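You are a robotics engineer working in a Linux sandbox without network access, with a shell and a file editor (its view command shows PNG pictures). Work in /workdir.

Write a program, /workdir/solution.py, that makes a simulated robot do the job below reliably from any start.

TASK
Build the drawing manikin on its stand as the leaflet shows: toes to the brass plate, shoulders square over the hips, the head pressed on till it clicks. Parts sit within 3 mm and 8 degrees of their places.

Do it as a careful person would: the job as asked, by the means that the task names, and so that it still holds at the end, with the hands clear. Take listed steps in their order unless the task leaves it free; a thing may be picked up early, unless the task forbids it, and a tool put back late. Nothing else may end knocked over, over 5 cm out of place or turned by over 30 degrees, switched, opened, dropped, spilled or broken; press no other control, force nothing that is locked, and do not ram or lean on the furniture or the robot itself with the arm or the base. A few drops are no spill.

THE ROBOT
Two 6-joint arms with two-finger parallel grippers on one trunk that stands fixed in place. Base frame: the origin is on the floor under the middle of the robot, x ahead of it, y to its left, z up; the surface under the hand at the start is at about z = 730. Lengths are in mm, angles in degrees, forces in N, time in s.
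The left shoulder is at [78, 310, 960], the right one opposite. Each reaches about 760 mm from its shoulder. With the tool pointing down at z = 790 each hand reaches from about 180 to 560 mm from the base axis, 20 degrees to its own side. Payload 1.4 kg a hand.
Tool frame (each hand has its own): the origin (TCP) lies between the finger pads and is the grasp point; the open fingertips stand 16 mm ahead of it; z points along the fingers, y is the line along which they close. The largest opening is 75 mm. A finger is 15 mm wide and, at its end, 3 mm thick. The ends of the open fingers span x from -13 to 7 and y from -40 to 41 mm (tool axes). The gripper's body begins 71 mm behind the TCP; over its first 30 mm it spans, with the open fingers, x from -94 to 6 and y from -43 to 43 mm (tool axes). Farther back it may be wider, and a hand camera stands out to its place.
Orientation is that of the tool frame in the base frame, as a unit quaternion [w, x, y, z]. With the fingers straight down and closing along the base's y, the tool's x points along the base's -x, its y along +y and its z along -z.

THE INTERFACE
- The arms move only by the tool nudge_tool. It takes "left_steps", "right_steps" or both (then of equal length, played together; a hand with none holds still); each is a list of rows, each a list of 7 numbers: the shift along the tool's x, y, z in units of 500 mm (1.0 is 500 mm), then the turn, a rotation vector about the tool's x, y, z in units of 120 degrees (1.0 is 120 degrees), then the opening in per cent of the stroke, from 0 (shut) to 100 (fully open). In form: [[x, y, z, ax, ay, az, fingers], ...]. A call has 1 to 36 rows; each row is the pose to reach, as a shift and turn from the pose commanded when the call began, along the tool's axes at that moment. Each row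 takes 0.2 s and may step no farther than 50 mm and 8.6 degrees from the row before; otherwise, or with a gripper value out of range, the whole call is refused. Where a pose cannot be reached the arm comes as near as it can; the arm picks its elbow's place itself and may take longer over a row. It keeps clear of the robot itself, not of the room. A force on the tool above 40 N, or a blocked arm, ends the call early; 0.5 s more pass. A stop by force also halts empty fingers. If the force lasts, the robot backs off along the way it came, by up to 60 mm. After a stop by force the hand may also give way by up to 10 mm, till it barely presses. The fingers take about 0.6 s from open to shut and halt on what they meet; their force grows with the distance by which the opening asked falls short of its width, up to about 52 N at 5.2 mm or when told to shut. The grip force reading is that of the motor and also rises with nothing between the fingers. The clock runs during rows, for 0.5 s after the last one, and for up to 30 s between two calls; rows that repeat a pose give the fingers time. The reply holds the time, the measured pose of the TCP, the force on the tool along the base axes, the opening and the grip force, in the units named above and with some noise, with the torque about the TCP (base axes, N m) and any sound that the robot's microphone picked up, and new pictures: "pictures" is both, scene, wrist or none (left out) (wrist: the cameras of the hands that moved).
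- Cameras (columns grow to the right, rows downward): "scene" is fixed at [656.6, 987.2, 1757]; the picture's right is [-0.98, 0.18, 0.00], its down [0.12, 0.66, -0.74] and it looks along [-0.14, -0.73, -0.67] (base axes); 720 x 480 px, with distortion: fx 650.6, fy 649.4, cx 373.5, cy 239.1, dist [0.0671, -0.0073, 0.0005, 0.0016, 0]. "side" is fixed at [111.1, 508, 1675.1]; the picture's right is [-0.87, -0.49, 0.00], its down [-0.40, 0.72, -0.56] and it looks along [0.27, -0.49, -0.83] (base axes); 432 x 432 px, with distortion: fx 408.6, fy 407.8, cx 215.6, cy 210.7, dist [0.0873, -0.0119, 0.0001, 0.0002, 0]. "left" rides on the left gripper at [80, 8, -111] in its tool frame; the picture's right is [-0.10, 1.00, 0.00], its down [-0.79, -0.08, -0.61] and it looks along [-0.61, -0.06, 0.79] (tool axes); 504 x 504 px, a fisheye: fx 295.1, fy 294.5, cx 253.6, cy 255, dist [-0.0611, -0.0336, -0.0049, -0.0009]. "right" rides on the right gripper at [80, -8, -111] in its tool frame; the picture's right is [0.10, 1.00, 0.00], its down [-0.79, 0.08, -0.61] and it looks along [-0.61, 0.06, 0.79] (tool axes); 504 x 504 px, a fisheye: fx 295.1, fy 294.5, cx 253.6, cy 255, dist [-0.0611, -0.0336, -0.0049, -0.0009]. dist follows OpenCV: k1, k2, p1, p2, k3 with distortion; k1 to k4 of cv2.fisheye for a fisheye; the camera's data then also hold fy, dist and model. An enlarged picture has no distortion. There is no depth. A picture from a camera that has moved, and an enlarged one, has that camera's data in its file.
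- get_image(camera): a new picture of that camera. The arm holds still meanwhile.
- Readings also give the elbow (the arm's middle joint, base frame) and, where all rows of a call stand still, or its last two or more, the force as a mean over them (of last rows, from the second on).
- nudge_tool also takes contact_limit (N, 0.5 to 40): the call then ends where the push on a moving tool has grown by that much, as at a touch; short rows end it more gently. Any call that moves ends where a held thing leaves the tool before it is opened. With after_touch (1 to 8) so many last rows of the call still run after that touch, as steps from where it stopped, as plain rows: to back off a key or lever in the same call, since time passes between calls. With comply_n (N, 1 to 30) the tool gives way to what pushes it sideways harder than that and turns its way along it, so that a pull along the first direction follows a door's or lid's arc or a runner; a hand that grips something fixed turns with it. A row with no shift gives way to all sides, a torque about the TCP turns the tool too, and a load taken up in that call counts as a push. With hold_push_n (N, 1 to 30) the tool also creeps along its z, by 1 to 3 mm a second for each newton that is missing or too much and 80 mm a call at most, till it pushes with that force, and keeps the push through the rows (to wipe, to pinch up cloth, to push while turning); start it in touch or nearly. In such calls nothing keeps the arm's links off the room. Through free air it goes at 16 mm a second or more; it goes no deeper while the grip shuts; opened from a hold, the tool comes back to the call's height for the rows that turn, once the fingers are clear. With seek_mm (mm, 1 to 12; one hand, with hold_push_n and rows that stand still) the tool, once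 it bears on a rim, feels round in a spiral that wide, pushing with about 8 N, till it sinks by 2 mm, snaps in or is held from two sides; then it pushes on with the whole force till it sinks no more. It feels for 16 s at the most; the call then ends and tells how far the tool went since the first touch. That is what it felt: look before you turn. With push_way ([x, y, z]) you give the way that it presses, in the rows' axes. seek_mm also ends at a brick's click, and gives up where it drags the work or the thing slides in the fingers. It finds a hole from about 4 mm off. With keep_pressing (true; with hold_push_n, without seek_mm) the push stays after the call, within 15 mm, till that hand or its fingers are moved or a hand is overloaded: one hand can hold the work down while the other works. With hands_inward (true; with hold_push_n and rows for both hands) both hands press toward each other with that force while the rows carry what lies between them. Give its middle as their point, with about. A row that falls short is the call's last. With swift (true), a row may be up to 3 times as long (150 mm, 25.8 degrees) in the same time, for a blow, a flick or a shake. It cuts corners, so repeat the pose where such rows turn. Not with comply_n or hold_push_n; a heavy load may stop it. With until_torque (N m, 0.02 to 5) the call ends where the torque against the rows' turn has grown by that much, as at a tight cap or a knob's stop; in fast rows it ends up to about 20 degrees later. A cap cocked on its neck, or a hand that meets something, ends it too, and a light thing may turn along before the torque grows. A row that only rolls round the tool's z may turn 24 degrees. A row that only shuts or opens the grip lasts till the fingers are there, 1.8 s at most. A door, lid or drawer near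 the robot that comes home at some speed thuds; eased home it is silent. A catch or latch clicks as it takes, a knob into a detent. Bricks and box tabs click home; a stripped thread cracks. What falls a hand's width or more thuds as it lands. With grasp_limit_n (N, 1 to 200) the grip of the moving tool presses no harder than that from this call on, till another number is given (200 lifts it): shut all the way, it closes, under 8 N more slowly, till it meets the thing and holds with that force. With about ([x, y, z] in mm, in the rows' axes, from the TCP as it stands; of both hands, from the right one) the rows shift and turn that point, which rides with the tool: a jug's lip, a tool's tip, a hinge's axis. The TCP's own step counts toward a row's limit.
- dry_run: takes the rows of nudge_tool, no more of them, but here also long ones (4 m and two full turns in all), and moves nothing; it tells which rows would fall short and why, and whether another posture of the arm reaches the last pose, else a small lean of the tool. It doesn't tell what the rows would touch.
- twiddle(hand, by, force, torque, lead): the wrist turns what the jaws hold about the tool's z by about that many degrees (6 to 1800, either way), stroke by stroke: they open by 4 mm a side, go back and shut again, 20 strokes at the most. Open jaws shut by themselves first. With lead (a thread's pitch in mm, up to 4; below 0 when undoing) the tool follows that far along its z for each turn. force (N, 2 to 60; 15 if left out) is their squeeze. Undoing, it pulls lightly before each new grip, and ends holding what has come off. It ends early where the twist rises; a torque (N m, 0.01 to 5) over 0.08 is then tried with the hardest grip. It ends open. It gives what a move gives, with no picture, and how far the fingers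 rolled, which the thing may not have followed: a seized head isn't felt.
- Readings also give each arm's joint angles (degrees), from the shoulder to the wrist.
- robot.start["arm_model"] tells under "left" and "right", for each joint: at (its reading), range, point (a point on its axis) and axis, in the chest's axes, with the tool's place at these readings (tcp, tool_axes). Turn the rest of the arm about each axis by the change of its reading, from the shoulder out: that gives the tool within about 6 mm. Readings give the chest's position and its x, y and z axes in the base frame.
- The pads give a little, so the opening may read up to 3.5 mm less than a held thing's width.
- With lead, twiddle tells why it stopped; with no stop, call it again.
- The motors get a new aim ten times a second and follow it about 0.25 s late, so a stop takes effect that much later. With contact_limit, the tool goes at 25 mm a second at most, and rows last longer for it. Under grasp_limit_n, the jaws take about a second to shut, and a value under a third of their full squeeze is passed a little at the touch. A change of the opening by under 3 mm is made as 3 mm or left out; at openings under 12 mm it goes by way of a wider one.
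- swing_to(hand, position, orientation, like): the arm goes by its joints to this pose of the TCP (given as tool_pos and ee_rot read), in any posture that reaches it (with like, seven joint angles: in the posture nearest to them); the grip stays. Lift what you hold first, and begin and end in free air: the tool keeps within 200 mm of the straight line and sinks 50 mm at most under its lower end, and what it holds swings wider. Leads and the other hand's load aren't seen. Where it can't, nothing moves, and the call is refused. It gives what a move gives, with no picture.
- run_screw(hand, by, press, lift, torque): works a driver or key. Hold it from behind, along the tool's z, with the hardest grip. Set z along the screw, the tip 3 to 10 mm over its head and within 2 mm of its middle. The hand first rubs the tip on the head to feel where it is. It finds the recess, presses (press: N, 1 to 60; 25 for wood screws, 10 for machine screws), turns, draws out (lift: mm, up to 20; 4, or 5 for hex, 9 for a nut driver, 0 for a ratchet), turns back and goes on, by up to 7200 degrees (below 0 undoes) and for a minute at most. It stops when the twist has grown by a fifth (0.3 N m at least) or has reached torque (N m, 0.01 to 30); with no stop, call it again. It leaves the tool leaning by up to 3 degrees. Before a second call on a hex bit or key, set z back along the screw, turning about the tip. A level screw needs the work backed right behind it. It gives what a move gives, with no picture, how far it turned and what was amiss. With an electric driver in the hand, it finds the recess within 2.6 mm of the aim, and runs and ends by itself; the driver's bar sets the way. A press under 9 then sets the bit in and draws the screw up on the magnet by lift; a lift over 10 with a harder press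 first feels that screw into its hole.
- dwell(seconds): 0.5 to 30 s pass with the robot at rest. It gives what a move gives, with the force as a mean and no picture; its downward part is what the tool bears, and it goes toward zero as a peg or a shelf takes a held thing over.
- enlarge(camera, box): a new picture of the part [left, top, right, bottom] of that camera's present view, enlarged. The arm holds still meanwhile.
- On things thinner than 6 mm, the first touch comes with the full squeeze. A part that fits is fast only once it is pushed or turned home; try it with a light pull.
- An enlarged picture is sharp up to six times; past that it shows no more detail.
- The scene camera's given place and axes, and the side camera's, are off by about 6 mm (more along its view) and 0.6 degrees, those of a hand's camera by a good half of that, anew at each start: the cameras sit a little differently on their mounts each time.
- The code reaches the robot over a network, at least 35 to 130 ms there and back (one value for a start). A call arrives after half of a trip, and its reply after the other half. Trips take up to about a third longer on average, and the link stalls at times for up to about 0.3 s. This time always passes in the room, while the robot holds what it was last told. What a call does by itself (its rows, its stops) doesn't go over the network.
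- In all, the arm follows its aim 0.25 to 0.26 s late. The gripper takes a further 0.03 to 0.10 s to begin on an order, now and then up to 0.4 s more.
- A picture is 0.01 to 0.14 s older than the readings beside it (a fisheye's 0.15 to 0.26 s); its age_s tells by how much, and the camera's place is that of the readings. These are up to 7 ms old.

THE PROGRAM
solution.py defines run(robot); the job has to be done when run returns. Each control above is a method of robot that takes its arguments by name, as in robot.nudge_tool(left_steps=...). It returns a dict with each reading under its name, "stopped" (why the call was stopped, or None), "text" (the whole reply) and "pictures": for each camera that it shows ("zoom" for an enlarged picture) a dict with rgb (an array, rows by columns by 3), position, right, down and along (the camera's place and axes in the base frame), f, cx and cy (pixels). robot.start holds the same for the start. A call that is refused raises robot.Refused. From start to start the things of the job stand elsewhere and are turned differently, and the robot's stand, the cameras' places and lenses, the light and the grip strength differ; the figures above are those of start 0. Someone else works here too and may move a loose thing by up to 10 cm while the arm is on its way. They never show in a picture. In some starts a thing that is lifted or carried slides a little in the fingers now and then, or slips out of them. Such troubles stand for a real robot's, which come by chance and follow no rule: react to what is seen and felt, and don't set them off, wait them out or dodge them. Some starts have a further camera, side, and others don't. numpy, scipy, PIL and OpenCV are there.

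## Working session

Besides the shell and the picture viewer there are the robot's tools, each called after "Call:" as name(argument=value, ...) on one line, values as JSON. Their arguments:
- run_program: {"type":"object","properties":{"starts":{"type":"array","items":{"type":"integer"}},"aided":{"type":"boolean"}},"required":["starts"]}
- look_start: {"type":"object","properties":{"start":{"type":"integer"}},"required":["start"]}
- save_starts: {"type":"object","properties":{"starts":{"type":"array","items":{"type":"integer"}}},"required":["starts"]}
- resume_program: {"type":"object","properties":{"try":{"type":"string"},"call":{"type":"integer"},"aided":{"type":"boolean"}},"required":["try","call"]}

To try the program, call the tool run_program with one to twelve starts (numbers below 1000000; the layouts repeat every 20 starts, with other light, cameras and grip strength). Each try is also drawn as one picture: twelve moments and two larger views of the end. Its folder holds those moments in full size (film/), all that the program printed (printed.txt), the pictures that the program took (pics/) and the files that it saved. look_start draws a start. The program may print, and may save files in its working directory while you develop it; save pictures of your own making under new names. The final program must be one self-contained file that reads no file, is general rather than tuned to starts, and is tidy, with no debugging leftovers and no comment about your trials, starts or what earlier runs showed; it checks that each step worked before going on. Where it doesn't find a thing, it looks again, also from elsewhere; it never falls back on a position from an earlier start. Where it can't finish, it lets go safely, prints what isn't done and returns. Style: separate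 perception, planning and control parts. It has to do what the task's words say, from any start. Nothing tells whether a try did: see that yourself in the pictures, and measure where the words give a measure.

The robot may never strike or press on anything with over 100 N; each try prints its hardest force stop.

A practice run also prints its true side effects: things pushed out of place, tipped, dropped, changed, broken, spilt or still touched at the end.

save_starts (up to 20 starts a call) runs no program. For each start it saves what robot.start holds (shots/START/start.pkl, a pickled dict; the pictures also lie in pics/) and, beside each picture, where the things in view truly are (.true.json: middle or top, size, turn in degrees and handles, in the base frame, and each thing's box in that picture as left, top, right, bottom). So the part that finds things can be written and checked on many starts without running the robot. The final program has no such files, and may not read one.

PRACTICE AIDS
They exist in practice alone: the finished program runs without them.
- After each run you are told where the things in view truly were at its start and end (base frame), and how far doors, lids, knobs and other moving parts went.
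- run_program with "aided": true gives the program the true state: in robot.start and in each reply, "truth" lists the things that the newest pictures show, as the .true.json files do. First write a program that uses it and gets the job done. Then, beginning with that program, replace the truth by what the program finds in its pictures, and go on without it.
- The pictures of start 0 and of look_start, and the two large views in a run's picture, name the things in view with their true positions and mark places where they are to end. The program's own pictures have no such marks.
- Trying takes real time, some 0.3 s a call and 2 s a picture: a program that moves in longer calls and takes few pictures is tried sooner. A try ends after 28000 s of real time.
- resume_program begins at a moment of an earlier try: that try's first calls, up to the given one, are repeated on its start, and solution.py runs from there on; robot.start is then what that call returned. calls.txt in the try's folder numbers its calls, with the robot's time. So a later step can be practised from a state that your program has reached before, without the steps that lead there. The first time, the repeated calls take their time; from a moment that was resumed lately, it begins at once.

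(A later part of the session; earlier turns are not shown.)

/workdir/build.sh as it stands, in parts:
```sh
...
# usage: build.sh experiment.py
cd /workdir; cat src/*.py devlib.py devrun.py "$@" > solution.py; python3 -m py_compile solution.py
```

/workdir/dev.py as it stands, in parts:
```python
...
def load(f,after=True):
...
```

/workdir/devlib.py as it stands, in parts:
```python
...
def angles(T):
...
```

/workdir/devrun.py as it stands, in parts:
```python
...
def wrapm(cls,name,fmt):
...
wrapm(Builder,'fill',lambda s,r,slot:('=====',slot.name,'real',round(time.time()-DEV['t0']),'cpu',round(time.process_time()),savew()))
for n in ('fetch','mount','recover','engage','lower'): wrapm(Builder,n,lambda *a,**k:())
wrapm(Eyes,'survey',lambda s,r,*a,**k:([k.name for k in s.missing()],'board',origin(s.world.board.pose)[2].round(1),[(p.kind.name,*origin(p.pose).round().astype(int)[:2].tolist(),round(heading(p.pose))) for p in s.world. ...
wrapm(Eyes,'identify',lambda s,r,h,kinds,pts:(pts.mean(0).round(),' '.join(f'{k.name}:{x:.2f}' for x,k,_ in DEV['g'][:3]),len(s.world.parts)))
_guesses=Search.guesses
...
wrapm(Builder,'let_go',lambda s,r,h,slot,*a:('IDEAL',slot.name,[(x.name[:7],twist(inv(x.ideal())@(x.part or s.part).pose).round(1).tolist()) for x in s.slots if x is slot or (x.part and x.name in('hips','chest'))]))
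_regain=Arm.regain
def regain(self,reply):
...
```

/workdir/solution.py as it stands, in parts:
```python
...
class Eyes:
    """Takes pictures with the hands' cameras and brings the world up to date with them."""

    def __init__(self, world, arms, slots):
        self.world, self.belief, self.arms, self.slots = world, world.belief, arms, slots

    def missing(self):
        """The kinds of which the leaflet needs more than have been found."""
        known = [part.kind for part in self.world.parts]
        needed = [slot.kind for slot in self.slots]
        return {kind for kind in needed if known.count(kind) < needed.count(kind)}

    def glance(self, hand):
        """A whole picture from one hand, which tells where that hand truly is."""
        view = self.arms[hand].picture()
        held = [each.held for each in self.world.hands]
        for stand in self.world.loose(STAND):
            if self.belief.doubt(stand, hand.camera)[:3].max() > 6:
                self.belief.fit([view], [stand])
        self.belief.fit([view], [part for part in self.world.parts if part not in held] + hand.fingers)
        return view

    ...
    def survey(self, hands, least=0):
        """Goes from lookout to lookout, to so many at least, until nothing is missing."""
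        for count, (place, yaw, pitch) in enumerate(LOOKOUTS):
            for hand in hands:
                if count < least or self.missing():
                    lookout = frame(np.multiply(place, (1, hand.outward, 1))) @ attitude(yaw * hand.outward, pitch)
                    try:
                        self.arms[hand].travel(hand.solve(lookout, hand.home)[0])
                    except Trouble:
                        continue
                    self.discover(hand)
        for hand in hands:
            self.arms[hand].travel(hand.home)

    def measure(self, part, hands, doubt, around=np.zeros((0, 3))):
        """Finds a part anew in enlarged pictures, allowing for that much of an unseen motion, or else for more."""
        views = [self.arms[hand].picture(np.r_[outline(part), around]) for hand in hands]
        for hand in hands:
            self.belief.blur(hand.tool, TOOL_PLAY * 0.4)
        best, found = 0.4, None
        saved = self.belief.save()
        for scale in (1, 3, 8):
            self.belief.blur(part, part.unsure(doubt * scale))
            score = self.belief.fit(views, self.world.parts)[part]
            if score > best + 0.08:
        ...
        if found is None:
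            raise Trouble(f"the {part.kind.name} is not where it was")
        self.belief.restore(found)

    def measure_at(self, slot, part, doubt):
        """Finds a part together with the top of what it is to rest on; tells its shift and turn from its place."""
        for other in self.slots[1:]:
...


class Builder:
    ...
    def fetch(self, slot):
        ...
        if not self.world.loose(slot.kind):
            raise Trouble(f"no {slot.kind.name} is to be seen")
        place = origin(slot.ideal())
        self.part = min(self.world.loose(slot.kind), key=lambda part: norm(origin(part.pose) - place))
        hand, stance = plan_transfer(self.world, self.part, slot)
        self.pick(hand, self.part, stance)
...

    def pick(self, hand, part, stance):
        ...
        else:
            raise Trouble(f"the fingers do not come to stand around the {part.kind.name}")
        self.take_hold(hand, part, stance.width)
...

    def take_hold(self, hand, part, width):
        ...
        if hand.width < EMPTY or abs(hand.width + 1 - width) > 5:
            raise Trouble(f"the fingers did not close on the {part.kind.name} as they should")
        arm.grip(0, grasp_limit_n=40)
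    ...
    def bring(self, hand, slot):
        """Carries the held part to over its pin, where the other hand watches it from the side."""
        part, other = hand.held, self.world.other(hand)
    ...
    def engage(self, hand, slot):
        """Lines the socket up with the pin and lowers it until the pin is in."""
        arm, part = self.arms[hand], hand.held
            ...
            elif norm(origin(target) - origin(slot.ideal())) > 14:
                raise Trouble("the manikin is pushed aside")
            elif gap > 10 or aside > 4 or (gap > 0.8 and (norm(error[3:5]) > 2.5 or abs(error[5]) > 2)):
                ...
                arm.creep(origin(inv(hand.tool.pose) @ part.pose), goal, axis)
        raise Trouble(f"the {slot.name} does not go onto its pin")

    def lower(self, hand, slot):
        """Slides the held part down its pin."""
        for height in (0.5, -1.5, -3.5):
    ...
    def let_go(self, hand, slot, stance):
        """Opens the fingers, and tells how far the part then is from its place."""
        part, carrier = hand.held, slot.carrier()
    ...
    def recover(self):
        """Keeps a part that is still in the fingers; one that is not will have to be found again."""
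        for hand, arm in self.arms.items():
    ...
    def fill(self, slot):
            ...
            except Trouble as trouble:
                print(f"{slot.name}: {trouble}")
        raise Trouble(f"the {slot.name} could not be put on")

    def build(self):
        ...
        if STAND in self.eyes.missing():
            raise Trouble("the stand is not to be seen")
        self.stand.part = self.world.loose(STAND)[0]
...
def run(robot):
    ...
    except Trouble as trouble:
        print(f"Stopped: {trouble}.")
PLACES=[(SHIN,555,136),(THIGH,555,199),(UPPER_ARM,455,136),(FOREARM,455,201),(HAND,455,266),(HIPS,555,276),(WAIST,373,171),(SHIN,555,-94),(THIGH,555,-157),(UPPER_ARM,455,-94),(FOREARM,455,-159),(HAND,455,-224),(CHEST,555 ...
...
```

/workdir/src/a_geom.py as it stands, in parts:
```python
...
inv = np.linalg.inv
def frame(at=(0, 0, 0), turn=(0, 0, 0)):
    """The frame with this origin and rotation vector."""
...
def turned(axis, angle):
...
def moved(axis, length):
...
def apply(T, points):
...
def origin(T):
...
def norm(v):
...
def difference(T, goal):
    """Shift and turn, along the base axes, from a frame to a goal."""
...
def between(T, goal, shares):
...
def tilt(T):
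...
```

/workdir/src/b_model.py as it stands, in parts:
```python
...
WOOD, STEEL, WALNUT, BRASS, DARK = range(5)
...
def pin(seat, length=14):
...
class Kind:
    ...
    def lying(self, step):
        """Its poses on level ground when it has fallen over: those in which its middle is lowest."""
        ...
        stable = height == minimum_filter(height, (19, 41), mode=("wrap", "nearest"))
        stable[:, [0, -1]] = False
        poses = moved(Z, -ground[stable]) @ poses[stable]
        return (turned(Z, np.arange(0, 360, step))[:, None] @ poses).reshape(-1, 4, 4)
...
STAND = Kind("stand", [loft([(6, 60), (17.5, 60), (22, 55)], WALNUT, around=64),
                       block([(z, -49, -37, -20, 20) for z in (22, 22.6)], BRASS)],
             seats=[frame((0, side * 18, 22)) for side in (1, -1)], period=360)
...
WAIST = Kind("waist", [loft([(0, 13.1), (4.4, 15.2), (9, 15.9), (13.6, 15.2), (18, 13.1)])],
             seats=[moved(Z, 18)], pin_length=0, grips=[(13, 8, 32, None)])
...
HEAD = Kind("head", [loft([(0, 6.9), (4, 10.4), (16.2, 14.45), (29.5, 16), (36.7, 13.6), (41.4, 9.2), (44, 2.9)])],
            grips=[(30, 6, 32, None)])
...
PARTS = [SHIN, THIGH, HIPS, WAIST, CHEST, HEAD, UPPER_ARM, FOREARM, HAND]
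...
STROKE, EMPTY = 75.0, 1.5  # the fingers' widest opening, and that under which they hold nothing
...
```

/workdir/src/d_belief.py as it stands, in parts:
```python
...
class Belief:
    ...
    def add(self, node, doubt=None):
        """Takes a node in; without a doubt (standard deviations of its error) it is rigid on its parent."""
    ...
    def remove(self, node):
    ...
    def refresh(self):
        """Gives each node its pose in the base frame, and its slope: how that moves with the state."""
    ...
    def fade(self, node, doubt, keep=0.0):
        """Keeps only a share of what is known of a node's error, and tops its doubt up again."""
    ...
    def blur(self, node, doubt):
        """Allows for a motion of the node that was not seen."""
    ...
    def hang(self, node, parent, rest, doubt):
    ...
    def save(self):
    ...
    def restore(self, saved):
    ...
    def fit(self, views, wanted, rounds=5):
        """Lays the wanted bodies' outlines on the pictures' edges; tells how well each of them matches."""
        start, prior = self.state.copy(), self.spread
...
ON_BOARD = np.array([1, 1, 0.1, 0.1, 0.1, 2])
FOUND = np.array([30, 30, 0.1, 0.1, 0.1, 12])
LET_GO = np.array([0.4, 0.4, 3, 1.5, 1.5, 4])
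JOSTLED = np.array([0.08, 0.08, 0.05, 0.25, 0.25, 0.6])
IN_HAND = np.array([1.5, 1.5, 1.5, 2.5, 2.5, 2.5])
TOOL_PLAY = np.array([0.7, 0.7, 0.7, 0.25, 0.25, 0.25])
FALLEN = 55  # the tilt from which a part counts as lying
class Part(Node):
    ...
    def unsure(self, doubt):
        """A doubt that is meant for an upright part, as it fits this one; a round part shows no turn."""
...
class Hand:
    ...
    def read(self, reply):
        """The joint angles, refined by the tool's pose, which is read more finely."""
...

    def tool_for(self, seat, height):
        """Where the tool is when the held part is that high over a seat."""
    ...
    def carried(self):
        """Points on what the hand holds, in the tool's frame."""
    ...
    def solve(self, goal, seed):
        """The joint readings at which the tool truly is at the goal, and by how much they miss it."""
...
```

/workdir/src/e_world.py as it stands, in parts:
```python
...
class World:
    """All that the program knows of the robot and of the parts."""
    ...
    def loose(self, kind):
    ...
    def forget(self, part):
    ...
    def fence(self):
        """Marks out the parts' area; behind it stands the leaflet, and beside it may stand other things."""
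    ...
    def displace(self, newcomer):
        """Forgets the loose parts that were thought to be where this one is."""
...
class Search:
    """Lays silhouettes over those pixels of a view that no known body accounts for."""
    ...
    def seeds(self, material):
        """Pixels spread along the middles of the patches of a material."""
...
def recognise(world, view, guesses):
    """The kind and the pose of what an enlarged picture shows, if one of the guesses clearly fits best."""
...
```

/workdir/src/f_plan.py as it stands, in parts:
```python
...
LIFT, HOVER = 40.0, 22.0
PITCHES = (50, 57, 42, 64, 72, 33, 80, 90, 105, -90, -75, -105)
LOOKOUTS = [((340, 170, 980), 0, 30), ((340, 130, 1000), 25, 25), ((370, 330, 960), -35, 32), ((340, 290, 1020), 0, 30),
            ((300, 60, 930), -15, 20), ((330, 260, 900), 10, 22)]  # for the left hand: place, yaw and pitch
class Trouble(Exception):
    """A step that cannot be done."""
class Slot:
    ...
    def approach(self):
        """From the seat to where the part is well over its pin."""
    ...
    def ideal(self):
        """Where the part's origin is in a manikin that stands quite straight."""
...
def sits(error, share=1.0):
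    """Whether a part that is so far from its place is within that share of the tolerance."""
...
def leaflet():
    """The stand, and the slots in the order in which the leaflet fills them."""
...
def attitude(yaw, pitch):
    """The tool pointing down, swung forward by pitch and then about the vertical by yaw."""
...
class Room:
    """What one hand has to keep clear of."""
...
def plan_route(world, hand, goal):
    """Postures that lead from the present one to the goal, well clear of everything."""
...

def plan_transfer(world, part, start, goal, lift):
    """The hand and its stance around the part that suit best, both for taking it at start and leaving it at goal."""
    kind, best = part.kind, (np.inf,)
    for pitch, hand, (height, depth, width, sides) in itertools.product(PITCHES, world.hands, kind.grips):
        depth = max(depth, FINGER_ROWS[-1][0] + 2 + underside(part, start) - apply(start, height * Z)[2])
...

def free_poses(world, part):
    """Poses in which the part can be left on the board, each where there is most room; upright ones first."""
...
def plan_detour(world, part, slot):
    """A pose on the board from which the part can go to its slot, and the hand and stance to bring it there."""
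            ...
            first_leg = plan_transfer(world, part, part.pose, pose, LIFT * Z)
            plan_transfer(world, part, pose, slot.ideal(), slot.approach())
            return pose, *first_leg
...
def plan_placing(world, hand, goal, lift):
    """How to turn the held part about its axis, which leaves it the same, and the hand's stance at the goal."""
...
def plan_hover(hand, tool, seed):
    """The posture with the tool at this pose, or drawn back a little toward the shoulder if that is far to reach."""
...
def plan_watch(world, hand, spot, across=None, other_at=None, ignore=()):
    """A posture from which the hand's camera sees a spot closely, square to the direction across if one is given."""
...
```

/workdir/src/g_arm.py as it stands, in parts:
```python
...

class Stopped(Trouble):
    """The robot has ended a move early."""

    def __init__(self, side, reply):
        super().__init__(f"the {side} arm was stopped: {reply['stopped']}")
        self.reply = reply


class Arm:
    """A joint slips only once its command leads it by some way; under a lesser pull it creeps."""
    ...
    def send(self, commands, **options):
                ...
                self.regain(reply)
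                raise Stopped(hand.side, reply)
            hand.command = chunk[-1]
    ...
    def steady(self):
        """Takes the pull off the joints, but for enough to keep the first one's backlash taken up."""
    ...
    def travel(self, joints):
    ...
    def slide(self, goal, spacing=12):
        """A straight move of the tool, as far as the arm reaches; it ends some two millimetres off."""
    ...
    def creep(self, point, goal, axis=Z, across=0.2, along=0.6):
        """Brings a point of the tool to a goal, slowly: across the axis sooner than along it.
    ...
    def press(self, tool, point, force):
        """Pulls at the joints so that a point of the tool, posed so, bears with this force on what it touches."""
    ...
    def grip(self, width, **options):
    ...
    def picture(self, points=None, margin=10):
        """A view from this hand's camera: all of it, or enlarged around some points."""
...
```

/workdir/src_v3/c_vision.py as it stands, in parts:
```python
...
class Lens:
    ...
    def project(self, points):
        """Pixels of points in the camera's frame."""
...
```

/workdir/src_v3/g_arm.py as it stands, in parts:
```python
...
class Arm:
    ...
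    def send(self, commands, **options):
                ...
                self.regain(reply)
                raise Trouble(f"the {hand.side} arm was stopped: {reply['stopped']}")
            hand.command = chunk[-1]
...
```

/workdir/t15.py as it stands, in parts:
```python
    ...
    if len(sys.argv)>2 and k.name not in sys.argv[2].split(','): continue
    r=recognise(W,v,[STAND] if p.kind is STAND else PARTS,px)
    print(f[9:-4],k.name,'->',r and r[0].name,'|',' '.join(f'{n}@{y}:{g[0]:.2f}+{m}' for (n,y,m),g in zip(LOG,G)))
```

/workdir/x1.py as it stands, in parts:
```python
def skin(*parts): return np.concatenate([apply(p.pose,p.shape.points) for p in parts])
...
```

```bash
cd /workdir && python3 - <<'E'
def sub(f,a,b):
    s=open(f).read(); assert s.count(a)==1,(f,a,s.count(a)); open(f,'w').write(s.replace(a,b))
g='src/g_arm.py'
sub(g,'''class Stopped(Trouble):
    """The robot has ended a move early."""

    def __init__(self, side, reply):
        super().__init__(f"the {side} arm was stopped: {reply['stopped']}")
        self.reply = reply


''','')
sub(g,"raise Stopped(hand.side, reply)","""raise Trouble(f"the {hand.side} arm was stopped: {reply['stopped']}")""")
E
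cat > src/h_job.py <<'E'
# ======================================================================================
# Control 2: looking, and the job step by step.
# ======================================================================================


def outline(part):
    return apply(part.pose, part.shape.points)


class Eyes:
    """Takes pictures with the hands' cameras and brings the world up to date with them."""

    def __init__(self, world, arms, slots):
        self.world, self.belief, self.arms, self.slots = world, world.belief, arms, slots

    def missing(self):
        """The kinds of which the leaflet needs more than have been found."""
        known = [part.kind for part in self.world.parts]
        needed = [slot.kind for slot in self.slots]
        return {kind for kind in needed if known.count(kind) < needed.count(kind)}

    def glance(self, hand):
        """A whole picture from one hand, which tells where that hand truly is."""
        view = self.arms[hand].picture()
        held = [each.held for each in self.world.hands]
        for stand in self.world.loose(STAND):
            if self.belief.doubt(stand, hand.camera)[:3].max() > 6:
                self.belief.fit([view], [stand])
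        self.belief.fit([view], [part for part in self.world.parts if part not in held] + hand.fingers)
        return view

    def discover(self, hand, fallen):
        """Looks for the missing things from where the hand is, also for fallen ones if so told."""
        view = self.glance(hand)
        for material, kinds in ((WALNUT, [STAND]), (WOOD, PARTS)):
            if not self.missing() & set(kinds):
                continue
            search = Search(self.world, view, fallen)
            tried = []
            for guesses in sorted((search.guesses(kinds, pixel) for pixel in search.seeds(material)),
                                  key=lambda guesses: -guesses[0][0]):
                best, kind, rest = guesses[0]
                points = apply(self.world.board.pose @ rest, kind.shape.points)
                if (any(score > max(best - 0.2, 0.33) and each in self.missing() for score, each, _ in guesses)
                        and all(norm(points.mean(0) - place) > 22 for place in tried)):
                    tried.append(points.mean(0))
                    self.identify(hand, kinds, points, fallen)

    def identify(self, hand, kinds, points, fallen):
        """Tells from an enlarged picture what is about these points, and takes it in if it is missing."""
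        view = self.arms[hand].picture(points, margin=22)
        pixel = view.lens.project(apply(inv(hand.camera.pose), (points.min(0) + points.max(0)) / 2))
        found = recognise(self.world, view, Search(self.world, view, fallen).guesses(kinds, pixel))
        if found and found[0] in self.missing():
            part = self.world.add(*found, FOUND)
            self.belief.fit([view], [part])
            self.world.displace(part)

    def survey(self, least=0, fallen=False):
        """Goes from lookout to lookout, to so many at least, until nothing is missing."""
        for count, (place, yaw, pitch) in enumerate(LOOKOUTS):
            for hand, arm in self.arms.items():
                if count < least or self.missing():
                    lookout = frame(np.multiply(place, (1, hand.outward, 1))) @ attitude(yaw * hand.outward, pitch)
                    with contextlib.suppress(Trouble):
                        arm.travel(hand.solve(lookout, hand.home)[0])
                        self.discover(hand, fallen)
        for hand, arm in self.arms.items():
            arm.travel(hand.home)

    def refit(self, part, views, doubt):
        """Fits a part anew, allowing for that much of an unseen motion, or else for more; tells how well it matches."""
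        saved = found = self.belief.save()
        best = 0.0
        for scale in (1, 3, 8):
            self.belief.blur(part, part.unsure(doubt * scale))
            score = self.belief.fit(views, self.world.parts)[part]
            if score > max(best, 0.4) + 0.08:
                best, found = score, self.belief.save()
            self.belief.restore(saved)
            if best > 0.82:
                break
        self.belief.restore(found)
        return best

    def measure(self, part, hands, doubt, around=np.zeros((0, 3))):
        """Finds a part anew in enlarged pictures; one that seems to have slid in the fingers, in whole ones first."""
        def closely():
            for hand in hands:
                self.belief.blur(hand.tool, TOOL_PLAY * 0.4)
            return self.refit(part, [self.arms[hand].picture(np.r_[outline(part), around]) for hand in hands], doubt)

        score = closely()
        if score < 0.7 and any(hand.held is part for hand in hands):
            saved = self.belief.save()
            self.refit(part, [self.arms[hand].picture() for hand in hands], IN_HAND * 2)
            if closely() > score:
                return
            self.belief.restore(saved)
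        if not score:
            raise Trouble(f"the {part.kind.name} is not where it was")

    def measure_at(self, slot, part, doubt):
        """Finds a part together with the top of what it is to rest on; tells its shift and turn from its place."""
        for other in self.slots[1:]:
            if other.part and other.part is not part:
                self.belief.blur(other.part, other.part.unsure(JOSTLED))
        below = apply(slot.target(), [(x, y, -45) for x in (-25, 25) for y in (-25, 25)])
        self.measure(part, self.world.hands, doubt, below)
        return slot.error(part)

    def inspect(self, slots):
        """Looks at some filled slots from two sides; tells those whose parts are not seen to sit."""
        spot, sight = np.mean([outline(slot.part).mean(0) for slot in slots], 0), None
        for hand, arm in self.arms.items():
            arm.travel(plan_watch(self.world, hand, spot, sight, ignore=self.world.parts))
            self.glance(hand)
            sight = spot - origin(hand.camera.pose)
        faulty = list(slots)
        for slot in slots:
            with contextlib.suppress(Trouble):
                if sits(self.measure_at(slot, slot.part, JOSTLED)):
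                    faulty.remove(slot)
        return faulty


class Builder:
    def __init__(self, robot):
        self.world = World(robot.start)
        self.belief = self.world.belief
        self.arms = {hand: Arm(robot, self.world, hand) for hand in self.world.hands}
        self.stand, self.slots = leaflet()
        self.eyes = Eyes(self.world, self.arms, [self.stand] + self.slots)
        self.ways_out = {}  # for a hand that is at work, the straight move that frees it
        self.part = None  # the part that is on its way
        for hand in self.world.hands:
            self.belief.fit([hand.view(robot.start["pictures"][hand.side])], hand.fingers)

    def holder(self):
        return next((hand for hand in self.world.hands if hand.held), None)

    # ---- Taking a part ----

    def fetch(self, slot, roundabout):
        """Picks up a part for the slot, if allowed by way of a handier pose; tells which hand holds it."""
        if not self.world.loose(slot.kind):
            self.eyes.survey(fallen=True)
        if not self.world.loose(slot.kind):
            raise Trouble(f"no {slot.kind.name} is to be seen")
        goal = slot.ideal()
        part = self.part = min(self.world.loose(slot.kind), key=lambda each: norm(origin(each.pose) - origin(goal)))
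        try:
            hand, stance = plan_transfer(self.world, part, part.pose, goal, slot.approach())
        except Trouble:
            if not roundabout:
                raise
            pose, hand, stance = plan_detour(self.world, part, slot)
            self.pick(hand, part, stance)
            self.set_down(hand, pose)
            hand, stance = plan_transfer(self.world, part, part.pose, goal, slot.approach())
        self.pick(hand, part, stance)
        return hand

    def pick(self, hand, part, stance):
        arm = self.arms[hand]
        depth = (origin(inv(stance.grasp)) + origin(stance.grasp)[2] * stance.grasp[2, :3])[2]
        leeway = [2, 1.3, np.clip(5.5 - depth / 3, 1, 2.5)]

        def grasp(share=0.0):
            return part.pose @ frame(stance.way * share) @ stance.grasp

        def excess():
            return norm(origin(inv(grasp()) @ hand.tool.pose) / leeway)

        arm.grip(stance.opening)
        arm.travel(hand.solve(grasp(1), stance.joints)[0])
        self.eyes.glance(hand)
        self.eyes.measure(part, [hand], ON_BOARD * 2)
        self.ways_out[hand] = part.pose[:3, :3] @ stance.way
        arm.slide(grasp(0.25))
        arm.slide(grasp(0.04), 6)
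        for _ in range(8):
            arm.steady()
            self.eyes.measure(part, [hand], ON_BOARD * 0.5)
            if excess() <= 1:
                break
            if excess() > 3.5:
                arm.slide(grasp(), 6)
            else:
                arm.creep(np.zeros(3), origin(between(grasp(), hand.tool.pose, 0.5 / excess())), across=0.4)
        else:
            raise Trouble(f"the fingers do not come to stand around the {part.kind.name}")
        self.take_hold(hand, part, stance.width)
        self.ways_out[hand] = LIFT * Z
        self.back_out(hand)
        self.eyes.measure(part, [hand], IN_HAND)

    def take_hold(self, hand, part, width):
        arm = self.arms[hand]
        arm.grip(0, grasp_limit_n=min(part.kind.squeeze, 20))
        if hand.width < EMPTY or abs(hand.width + 1 - width) > 5:
            raise Trouble(f"the fingers did not close on the {part.kind.name} as they should")
        arm.grip(0, grasp_limit_n=part.kind.squeeze)
        rest = inv(hand.tool.pose) @ part.pose
        rest = moved(Y, -apply(rest, origin(inv(rest)) * Z)[1]) @ rest
        self.belief.hang(part, hand.tool, rest, part.unsure(IN_HAND))
        hand.held = part

    # ---- Leaving it on the board ----

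    def settle_on(self, hand, goal, lift):
        """Chooses how the held part is to be turned about its axis at the goal; tells the hand's stance there."""
        part = hand.held
        spin, stance = plan_placing(self.world, hand, goal, lift)
        self.belief.hang(part, hand.tool, inv(hand.tool.pose) @ part.pose @ turned(Z, -spin), part.unsure(IN_HAND))
        return stance

    def set_down(self, hand, pose):
        arm, part, board = self.arms[hand], hand.held, self.world.board
        stance = self.settle_on(hand, pose, LIFT * Z)
        rest = inv(board.pose) @ pose
        arm.travel(hand.solve(hand.tool_for(moved(Z, LIFT) @ pose), stance.joints)[0])
        self.eyes.glance(hand)
        self.ways_out[hand] = LIFT * Z
        for height in (8, 2, -2):
            arm.slide(hand.tool_for(board.pose @ moved(Z, height) @ rest), 6)
        arm.grip(stance.opening)
        hand.held = None
        self.ways_out[hand] = pose[:3, :3] @ stance.way
        part.parent, part.rest = board, frame(origin(inv(board.pose) @ part.pose - rest) * [1, 1, 0]) @ rest
        self.belief.fade(part, part.unsure(ON_BOARD))
        self.eyes.measure(part, [hand], ON_BOARD)
        self.withdraw()

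    def put_away(self):
        """Leaves what a hand still holds on a free place of the board."""
        hand = self.holder()
        for pose in free_poses(self.world, hand.held) if hand else ():
            with contextlib.suppress(Trouble):
                self.set_down(hand, pose)
            if hand.held is None:
                break

    # ---- Putting it on ----

    def bring(self, hand, slot):
        """Carries the held part to over its pin, where the other hand watches it from the side."""
        part, other, goal = hand.held, self.world.other(hand), slot.ideal()
        try:
            stance = self.settle_on(hand, goal, slot.approach())
        except Trouble:
            self.put_away()
            raise
        hover = plan_hover(hand, hand.tool_for(goal, slot.pin + HOVER), stance.joints)
        spot = origin(goal @ moved(Z, slot.pin))
        sight = spot - origin(hand.tool_for(goal, slot.pin) @ hand.camera.rest)
        self.arms[other].travel(plan_watch(self.world, other, spot, sight, (hover, hand.width, hand.carried()),
                                           [part] + [below.part for below, _ in slot.seats]))
        self.eyes.glance(other)
        self.arms[hand].travel(hover)
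        return stance

    def engage(self, hand, slot):
        """Lines the socket up with the pin and lowers it until the pin is in."""
        arm, part = self.arms[hand], hand.held
        doubt, most_turn = IN_HAND, 2 if len(slot.seats) > 1 else 5
        for _ in range(30):
            arm.steady()
            error = self.eyes.measure_at(slot, part, doubt)
            doubt = IN_HAND * 0.4
            target = slot.target()
            gap, aside, axis = error[2] - slot.pin, norm(error[:2]), target[:3, 2]
            self.ways_out[hand] = axis * (HOVER - gap)
            if gap < -1.2 and aside < 1.6:
                return
            if gap < 0.8 and aside > 1.1:
                arm.slide(moved(axis, 6 - gap) @ hand.tool.pose, 6)
            elif norm(origin(target) - origin(slot.ideal())) > 14:
                raise Trouble("the manikin is pushed aside")
            elif gap > 10 or aside > 4 or (gap > 0.8 and (norm(error[3:5]) > 2.5 or abs(error[5]) > most_turn)):
                arm.slide(hand.tool_for(target, slot.pin + 6), 6)
            else:
                goal = origin(target @ moved(Z, slot.pin + (1.8 if aside > 0.55 and gap > 0 else -3)))
                arm.creep(origin(inv(hand.tool.pose) @ part.pose), goal, axis)
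        raise Trouble(f"the {slot.name} does not go onto its pin")

    def lower(self, hand, slot):
        """Slides the held part down its pin."""
        for height in (0.5, -1.5, -3.5):
            self.arms[hand].slide(hand.tool_for(slot.ideal(), height), 4)
            error = self.eyes.measure_at(slot, hand.held, IN_HAND * 0.5)
            if error[2] < 1.5 and abs(error[5]) < 3:
                return

    def press_home(self, hand, slot):
        """Presses the held part down, harder and harder, until it clicks or the arm can do no more."""
        arm, part = self.arms[hand], hand.held
        place = slot.ideal()
        with contextlib.suppress(Trouble):
            for force in (4, 8, 11, 13, 15, 16):
                tool = hand.tool_for(place, origin(inv(place) @ part.pose)[2])
                text = arm.press(tool, origin(inv(hand.tool.pose) @ part.pose), -force * place[:3, 2])["text"]
                if "snap" in text or "click" in text:
                    break
            arm.press(hand.tool.pose, np.zeros(3), np.zeros(3))
        arm.steady()
        self.eyes.measure_at(slot, part, IN_HAND)

    def let_go(self, hand, slot, stance):
        """Opens the fingers, and tells how far the part then is from its place."""
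        part, carrier = self.part, slot.carrier()
        height = max(slot.error(part)[2], 0)
        self.arms[hand].grip(stance.opening)
        hand.held = None
        self.ways_out[hand] = slot.ideal()[:3, :3] @ stance.way
        rest = inv(carrier.pose) @ slot.target() @ moved(Z, min(height, 14) / 2)
        self.belief.hang(part, carrier, rest, part.unsure(LET_GO))
        return self.eyes.measure_at(slot, part, LET_GO * 0.5)

    def mount(self, hand, slot):
        """Puts the held part on, and takes it again while it does not sit well."""
        part = hand.held
        stance = self.bring(hand, slot)
        self.engage(hand, slot)
        for again in range(4):
            with contextlib.suppress(Trouble):
                if again:
                    self.take_hold(hand, part, stance.width)
                    self.eyes.measure_at(slot, part, IN_HAND)
                (self.press_home if slot.kind is HEAD else self.lower)(hand, slot)
            if hand.held and slot.error(part)[2] > slot.pin - 1.5:
                raise Trouble(f"the {slot.name} has missed its pin")
            if sits(self.let_go(hand, slot, stance), 0.55):
                break
        slot.part, self.part = part, None

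    # ---- The job ----

    def back_out(self, hand):
        self.arms[hand].slide(frame(self.ways_out[hand]) @ hand.tool.pose)
        del self.ways_out[hand]

    def withdraw(self):
        """Frees the hands and brings the empty ones back to their resting places."""
        for hand in list(self.ways_out):
            self.back_out(hand)
        for hand in sorted(self.world.hands, key=lambda each: -origin(each.tool.pose)[0]):
            if hand.held is None:
                self.arms[hand].travel(hand.home)

    def recover(self):
        """Keeps a part that is still in the fingers; one that is not will have to be found again."""
        for hand, arm in self.arms.items():
            if hand.held:
                arm.grip(0)
                if hand.width < EMPTY:
                    hand.held = None
            if hand.held is None and arm.fingers == 0:
                arm.grip(min(hand.width + 22, STROKE))
        if self.part and not self.holder():
            self.world.forget(self.part)
            self.part = None
        self.withdraw()
        if self.holder():
            self.eyes.measure(self.part, [self.holder()], IN_HAND * 2)

    def fill(self, slot):
        for attempt in range(6):
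            try:
                if attempt == 3:
                    self.put_away()
                if attempt:
                    self.recover()
                if slot.part is None:
                    self.mount(self.holder() or self.fetch(slot, roundabout=attempt > 0), slot)
                self.withdraw()
                return
            except Trouble as trouble:
                print(f"{slot.name}: {trouble}")
        raise Trouble(f"the {slot.name} could not be put on")

    def build(self):
        """Builds the manikin; tells the slots whose parts do not sit in the end."""
        self.eyes.survey(least=4)
        if self.eyes.missing():
            self.eyes.survey(fallen=True)
        if STAND in self.eyes.missing():
            raise Trouble("the stand is not to be seen")
        self.stand.part = self.world.loose(STAND)[0]
        self.world.fence()
        for slot in self.slots:
            self.fill(slot)
        return [slot for group in (self.slots[:4], self.slots[4:8], self.slots[8:]) for slot in self.eyes.inspect(group)]

    def finish(self):
        """Leaves nothing in the fingers, and the hands clear."""
        for step in (self.recover, self.put_away, self.withdraw):
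            try:
                step()
            except Trouble as trouble:
                print(f"Clearing the hands: {trouble}")


def run(robot):
    builder = Builder(robot)
    try:
        undone = builder.build()
    except Trouble as trouble:
        print(f"Stopped: {trouble}.")
        undone = [slot for slot in builder.slots if slot.part is None]
    builder.finish()
    print("Not done: " + ", ".join(slot.name for slot in undone) if undone else "The manikin is built.")
E
sed -i 's/def tool_for(self, seat, height):/def tool_for(self, seat, height=0.0):/' src/d_belief.py
grep -h " m [01]" runs/020*/log.txt | sed 's/.* m \([01][.0-9]*\).*/\1/' | sort -n | head -30 | tr '\n' ' '
```

```text
0.08 0.34 0.55 0.55 0.64 0.66 0.69 0.72 0.73 0.73 0.74 0.76 0.76 0.76 0.76 0.77 0.78 0.78 0.81 0.82 0.82 0.82 0.83 0.83 0.83 0.84 0.84 0.84 0.84 0.84 
```

```bash
cd /workdir && python3 - <<'E'
def sub(f,a,b):
    s=open(f).read(); assert s.count(a)==1,(f,a,s.count(a)); open(f,'w').write(s.replace(a,b))
h='src/h_job.py'
sub(h,'''        depth = (origin(inv(stance.grasp)) + origin(stance.grasp)[2] * stance.grasp[2, :3])[2]
        leeway = [2, 1.3, np.clip(5.5 - depth / 3, 1, 2.5)]
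''','''        leeway = [3, 2, 1.2] if tilt(part.pose) > FALLEN else [2, 1.3, 2.5]
''')
sub(h,'''        for _ in range(8):
            arm.steady()
            self.eyes.measure(part, [hand], ON_BOARD * 0.5)
            if excess() <= 1:
''','''        for enough in np.linspace(1, 1.6, 8):
            arm.steady()
            self.eyes.measure(part, [hand], ON_BOARD * 0.5)
            if excess() <= enough:
''')
sub(h,'''        part.parent, part.rest = board, frame(origin(inv(board.pose) @ part.pose - rest) * [1, 1, 0]) @ rest
''','''        aside = difference(rest, inv(board.pose) @ part.pose)[:2]
        part.parent, part.rest = board, frame((*aside, 0)) @ rest
''')
sub(h,"                    self.put_away()\n                if attempt:","                    self.clear_hands()\n                if attempt:")
sub(h,"def finish(self)","def clear_hands(self)")
sub(h,"builder.finish()","builder.clear_hands()")
sub('devrun.py',"lambda s,r,h,kinds,pts:","lambda s,r,h,kinds,pts,f:")
sub('devrun.py',"('fetch','mount','recover','engage','lower')","('fetch','mount','recover','engage','lower','set_down','put_away')")
sub('devrun.py',"_regain=Arm.regain","wrapm(Eyes,'inspect',lambda s,r,*a:([x.name for x in r],[angles(h.tool.pose) for h in s.world.hands]))\n_regain=Arm.regain")
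E
cat > t25.py <<'E'
exec(open('dev.py').read())
st=pickle.load(open('shots/1/start.pkl','rb'))
W=World(st); P=known(W); B=W.belief; W.fence()
for h in W.hands: h.wrist.joints=h.home
B.refresh(); stand,slots=leaflet(); stand.part=P[-1]
rng=np.random.default_rng(int(sys.argv[1]))
for n,slot in enumerate(slots):
    goal=slot.ideal(); part=min(W.loose(slot.kind),key=lambda p:norm(origin(p.pose)-origin(goal)))
    L=part.kind.lying(10); home=origin(part.rest).copy()
    for k in range(2 if len(L) else 0):
        while True:
            rest=L[rng.integers(len(L))]; c=apply(rest,part.shape.middle)*[1,1,0]
            at=home+rng.normal(0,50,3)*[1,1,0]
            rest=frame(at-c)@rest
            pts=apply(W.board.pose@rest,part.shape.skin)
            if 380<at[0]<580 and abs(at[1])<280 and Room(W,W.hands[0],without=[part]).things.query(pts)[0].min()>8: break
        part.rest=rest; B.refresh(); t=time.time(); d=rest[:3,2]
        msg=f"{slot.name:16s} {at[:2].round()} pin->{np.degrees(np.arctan2(d[1],d[0])):.0f} "
        try:
            h,s=plan_transfer(W,part,part.pose,goal,slot.approach()); msg+=f'direct {h.side} {angles(s.grasp)} {s.cost:.1f}'
        except Trouble:
            try: pose,h,s=plan_detour(W,part,slot); msg+=f'detour {h.side} {angles(s.grasp)} {s.cost:.1f} to {origin(pose).round()} {pose[:3,2].round(1)}'
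            except Trouble: msg+='FAIL'
        print(msg,round(time.time()-t),flush=True)
    c=slot.carrier(); B.hang(part,c,inv(c.pose)@goal,LET_GO); slot.part=part
for g in (slots[:4],slots[4:8],slots[8:]):
    spot,sight=np.mean([outline(s.part).mean(0) for s in g],0),None
    for h in W.hands:
        q=plan_watch(W,h,spot,sight,ignore=W.parts); plan_route(W,h,q); h.wrist.joints=q; B.refresh(); sight=spot-origin(h.camera.pose); print(angles(h.tool.pose),norm(sight))
E
(OMP_NUM_THREADS=1 timeout 560 python3 t25.py 1 > o1.txt 2>&1 &  OMP_NUM_THREADS=1 timeout 560 python3 t25.py 2 > o2.txt 2>&1; wait); cat o1.txt o2.txt
```

```text
right shin       [577. 159.] pin->20 FAIL 47
right shin       [550. 123.] pin->-160 detour left (-90, 75) 6.5 to [350. -32. 751.] [0.7 0.7 0. ] 38
left shin        [ 549. -128.] pin->-170 FAIL 67
left shin        [524. -82.] pin->-150 detour right (90, 75) 1.9 to [436. -32. 751.] [-0.7  0.7  0. ] 63
right thigh      [516. 203.] pin->100 direct left (0, 80) 5.7 4
right thigh      [419. 201.] pin->-90 FAIL 36
left thigh       [ 521. -158.] pin->90 direct right (0, 80) 3.0 3
left thigh       [ 548. -216.] pin->-170 FAIL 24
hips             [529. 213.] pin->0 detour left (0, 105) 0.8 to [369. -28. 763.] [ 0.7  0.7 -0.2] 13
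hips             [512. 280.] pin->0 detour left (0, 105) 0.7 to [369. -28. 763.] [ 0.7  0.7 -0.2] 13
waist            [423. 178.] pin->20 direct left (-15, 80) 2.5 2
waist            [386. 132.] pin->-130 direct left (0, 57) 1.0 3
chest            [ 562. -279.] pin->-20 direct right (0, 105) 7.0 1
chest            [ 571. -216.] pin->140 detour right (-30, 75) 1.0 to [393.  -4. 742.] [0. 0. 1.] 20
head             [420. -72.] pin->50 direct right (-15, 105) 7.4 3
head             [ 397. -196.] pin->100 direct right (0, 64) 0.6 2
right upper arm  [468.  81.] pin->-140 FAIL 18
right upper arm  [459.  96.] pin->70 direct left (0, 90) 4.4 2
left upper arm   [476. -50.] pin->170 FAIL 12
left upper arm   [402. -66.] pin->30 direct right (0, 105) 3.1 2
right forearm    [489. 251.] pin->-70 direct left (0, 80) 4.6 2
right forearm    [394. 224.] pin->-140 direct left (0, 64) 7.5 2
left forearm     [ 387. -219.] pin->40 direct right (0, 80) 4.3 2
left forearm     [ 422. -132.] pin->0 direct right (0, 80) 3.9 1
right hand       [531. 266.] pin->-10 direct left (0, 105) 3.0 1
right hand       [484. 228.] pin->170 detour left (0, 75) 2.2 to [378. -19. 750.] [ 0.7  0.7 -0.1] 13
left hand        [ 431. -125.] pin->-110 detour right (0, 75) 2.3 to [408. -19. 750.] [-0.7  0.7 -0.1] 16
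left hand        [ 502. -205.] pin->-20 direct right (0, 105) 2.7 1
(-90, 50) 235.00000000000009
(0, 50) 289.99999999999983
(-60, 50) 290.00000000000045
(30, 50) 234.9999999999998
(-60, 50) 290.00000000000034
(30, 62) 190.00000000000034
right shin       [529. 115.] pin->-60 detour left (-90, 105) 6.9 to [350. -32. 751.] [0.7 0.7 0. ] 52
right shin       [569. 108.] pin->-50 FAIL 100
left shin        [ 539. -110.] pin->10 FAIL 53
left shin        [572. -73.] pin->-160 FAIL 76
right thigh      [555. 162.] pin->160 detour left (0, 75) 5.9 to [361. -36. 753.] [0.7 0.7 0.1] 19
right thigh      [551. 136.] pin->-30 detour left (0, 105) 0.2 to [347. -24. 753.] [1.  0.  0.1] 12
left thigh       [ 521. -112.] pin->-120 detour right (0, 75) 0.4 to [425. -36. 753.] [-0.7  0.7  0.1] 25
left thigh       [ 548. -202.] pin->10 FAIL 20
hips             [514. 197.] pin->-90 detour left (0, 105) 7.9 to [369. -28. 763.] [ 0.7  0.7 -0.2] 14
hips             [518. 274.] pin->30 detour left (0, 105) 2.3 to [369. -28. 763.] [ 0.7  0.7 -0.2] 13
waist            [409. 211.] pin->90 direct left (-15, 64) 0.8 2
waist            [401. 149.] pin->-140 direct left (0, 57) 0.8 3
chest            [ 541. -209.] pin->-140 detour right (0, 75) 2.7 to [423. -34. 760.] [-0.7  0.7  0.1] 22
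chest            [ 539. -251.] pin->-170 detour right (-30, 75) 5.4 to [393.  -4. 742.] [0. 0. 1.] 20
head             [ 406. -133.] pin->-140 direct left (15, 105) 9.5 1
head             [ 384. -179.] pin->160 detour right (0, 75) 0.2 to [408. -19. 754.] [-0.7  0.7  0.1] 13
right upper arm  [512. 176.] pin->-40 direct left (0, 90) 7.1 1
right upper arm  [419. 164.] pin->80 direct left (0, 105) 2.9 1
left upper arm   [399. -22.] pin->60 direct right (0, 90) 7.2 3
left upper arm   [474. -80.] pin->90 FAIL 16
right forearm    [523. 136.] pin->100 direct left (0, 72) 5.6 2
right forearm    [491. 177.] pin->-150 direct left (0, 75) 2.2 1
left forearm     [ 483. -189.] pin->140 direct right (0, 72) 10.1 2
left forearm     [ 511. -188.] pin->80 direct right (0, 90) 4.0 2
right hand       [487. 152.] pin->-140 direct left (0, 72) 6.0 1
right hand       [391. 187.] pin->50 direct left (0, 80) 3.1 1
left hand        [ 493. -231.] pin->110 direct right (0, 80) 3.4 1
left hand        [ 432. -262.] pin->180 detour right (0, 75) 2.1 to [408. -19. 750.] [-0.7  0.7 -0.1] 16
(-90, 50) 235.00000000000009
(0, 50) 289.99999999999983
(-60, 50) 290.00000000000045
(30, 50) 234.9999999999998
(-60, 50) 290.00000000000034
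(30, 62) 190.00000000000034
```

```bash
cd /workdir && python3 - <<'E'
def sub(f,a,b,n=1):
    s=open(f).read(); assert s.count(a)==n,(f,a,s.count(a)); open(f,'w').write(s.replace(a,b))
f='src/f_plan.py'
sub(f,"def plan_transfer(world, part, start, goal, lift):","def plan_transfer(world, part, start, goal, lift, pitches=PITCHES):")
sub(f,"itertools.product(PITCHES, world.hands","itertools.product(pitches, world.hands")
sub(f,'''def free_poses(''','''def plan_mounting(world, part, start, slot):
    """The transfer to a slot. The wrist can press the head home only if the hand is not too level."""
    pitches = [pitch for pitch in PITCHES if 0 < pitch <= (60 if slot.kind is HEAD else 90)]
    return plan_transfer(world, part, start, slot.ideal(), slot.approach(), pitches)


def free_poses(''')
sub(f,"            plan_transfer(world, part, pose, slot.ideal(), slot.approach())","            plan_mounting(world, part, pose, slot)")
h='src/h_job.py'
sub(h,"plan_transfer(self.world, part, part.pose, goal, slot.approach())","plan_mounting(self.world, part, part.pose, slot)",2)
sub(h,'''        goal = slot.ideal()
        part = self.part = min(self.world.loose(slot.kind), key=lambda each: norm(origin(each.pose) - origin(goal)))
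''','''        place = origin(slot.ideal())
        part = self.part = min(self.world.loose(slot.kind), key=lambda each: norm(origin(each.pose) - place))
''')
E
sed -i 's/plan_transfer(W,part,part.pose,goal,slot.approach())/plan_mounting(W,part,part.pose,slot)/' t25.py t2.py
sed -i 's/r=recognise(W,v,\[STAND\] if p.kind is STAND else PARTS,px)/r=recognise(W,v,Search(W,v,len(sys.argv)>3).guesses([STAND] if p.kind is STAND else PARTS,px))/' t15.py
OMP_NUM_THREADS=1 python3 t15.py 'runs/020_start[89]/d/01[0-6].pkl' | cut -c1-150;OMP_NUM_THREADS=1 python3 t15.py 'runs/020_start8/d/0[01]*.pkl' shin,hand,forearm,head,waist,thigh,hips,chest 1 | cut -c1-170; ./build.sh x9.py; cat x9.py
```

```text
start8/d/010 upper arm -> upper arm | upper arm@0:0.80+0.99
start8/d/011 thigh -> thigh | thigh@0:0.79+0.95
start8/d/012 upper arm -> upper arm | upper arm@0:0.78+0.99
start8/d/015 head -> head | head@0:0.78+1.0
start8/d/016 hand -> hand | hand@-1:0.84+0.97 hand@178:0.78+0.96
start9/d/010 shin -> shin | shin@-2:0.81+0.94 shin@171:0.70+0.92
start9/d/012 stand -> stand | stand@1:0.79+0.85 stand@-179:0.69+0.61
start9/d/013 head -> head | head@0:0.77+0.96
start9/d/014 shin -> shin | shin@1:0.86+0.96 shin@-167:0.71+0.9
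start9/d/015 hand -> hand | hand@1:0.81+1.0 hand@-179:0.76+1.0
start9/d/016 chest -> chest | chest@1:0.74+0.93
start8/d/005 waist -> None | waist@0:0.87+1.0 waist@-179:0.81+1.0
start8/d/006 shin -> shin | shin@-4:0.80+0.98 shin@171:0.70+0.92
start8/d/007 forearm -> forearm | forearm@0:0.78+0.93 hand@61:0.75+0.51 forearm@-180:0.72+0.7 hand@127:0.68+0.64
start8/d/008 hips -> hips | hips@-3:0.82+0.95
start8/d/009 hand -> hand | hand@-2:0.80+1.0 hand@178:0.75+1.0
start8/d/011 thigh -> thigh | thigh@0:0.79+0.95
start8/d/015 head -> head | head@0:0.78+1.0 head@-165:0.63+0.5
start8/d/016 hand -> hand | hand@-1:0.84+0.97 hand@178:0.78+0.96
start8/d/017 shin -> shin | shin@-1:0.87+0.98 shin@-169:0.72+0.88
start8/d/018 chest -> chest | chest@-1:0.80+0.94
start8/d/019 thigh -> thigh | thigh@0:0.84+0.97
```

```bash
cd /workdir && python3 - <<'E'
def sub(f,a,b,n=1):
    s=open(f).read(); assert s.count(a)==n,(f,a,s.count(a)); open(f,'w').write(s.replace(a,b))
sub('src/b_model.py',"        stable[:, [0, -1]] = False\n","        stable &= height < height[:, [0, -1]].min(1, keepdims=True) - 0.12\n")
exec(open('/workdir/dev.py').read())
for k in PARTS:
    L=k.lying(360); print(k.name,[(round(tilt(T)),round(np.degrees(np.arctan2(T[2,1],T[2,0])))) for T in L])
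for k in (WAIST,HEAD):
    poses=turned(Y,np.arange(70,111,4)); print((poses[:,2,:3]@k.shape.skin.mean(0)-(poses[:,2,:3]@k.shape.points.T).min(-1)))
E
./build.sh x9.py
```

```text
shin [(88, 90), (88, -90)]
thigh [(87, 180)]
hips [(99, 180)]
waist []
chest [(87, 180)]
head [(83, 180)]
upper arm [(93, 180)]
forearm [(95, 180)]
hand [(95, 180)]
[15.6  15.65 15.62 15.56 15.71 15.78 15.77 15.68 15.8  15.88 15.89]
[15.84 15.38 15.23 15.01 15.32 15.89 16.38 16.78 17.11 17.35 17.73]
```

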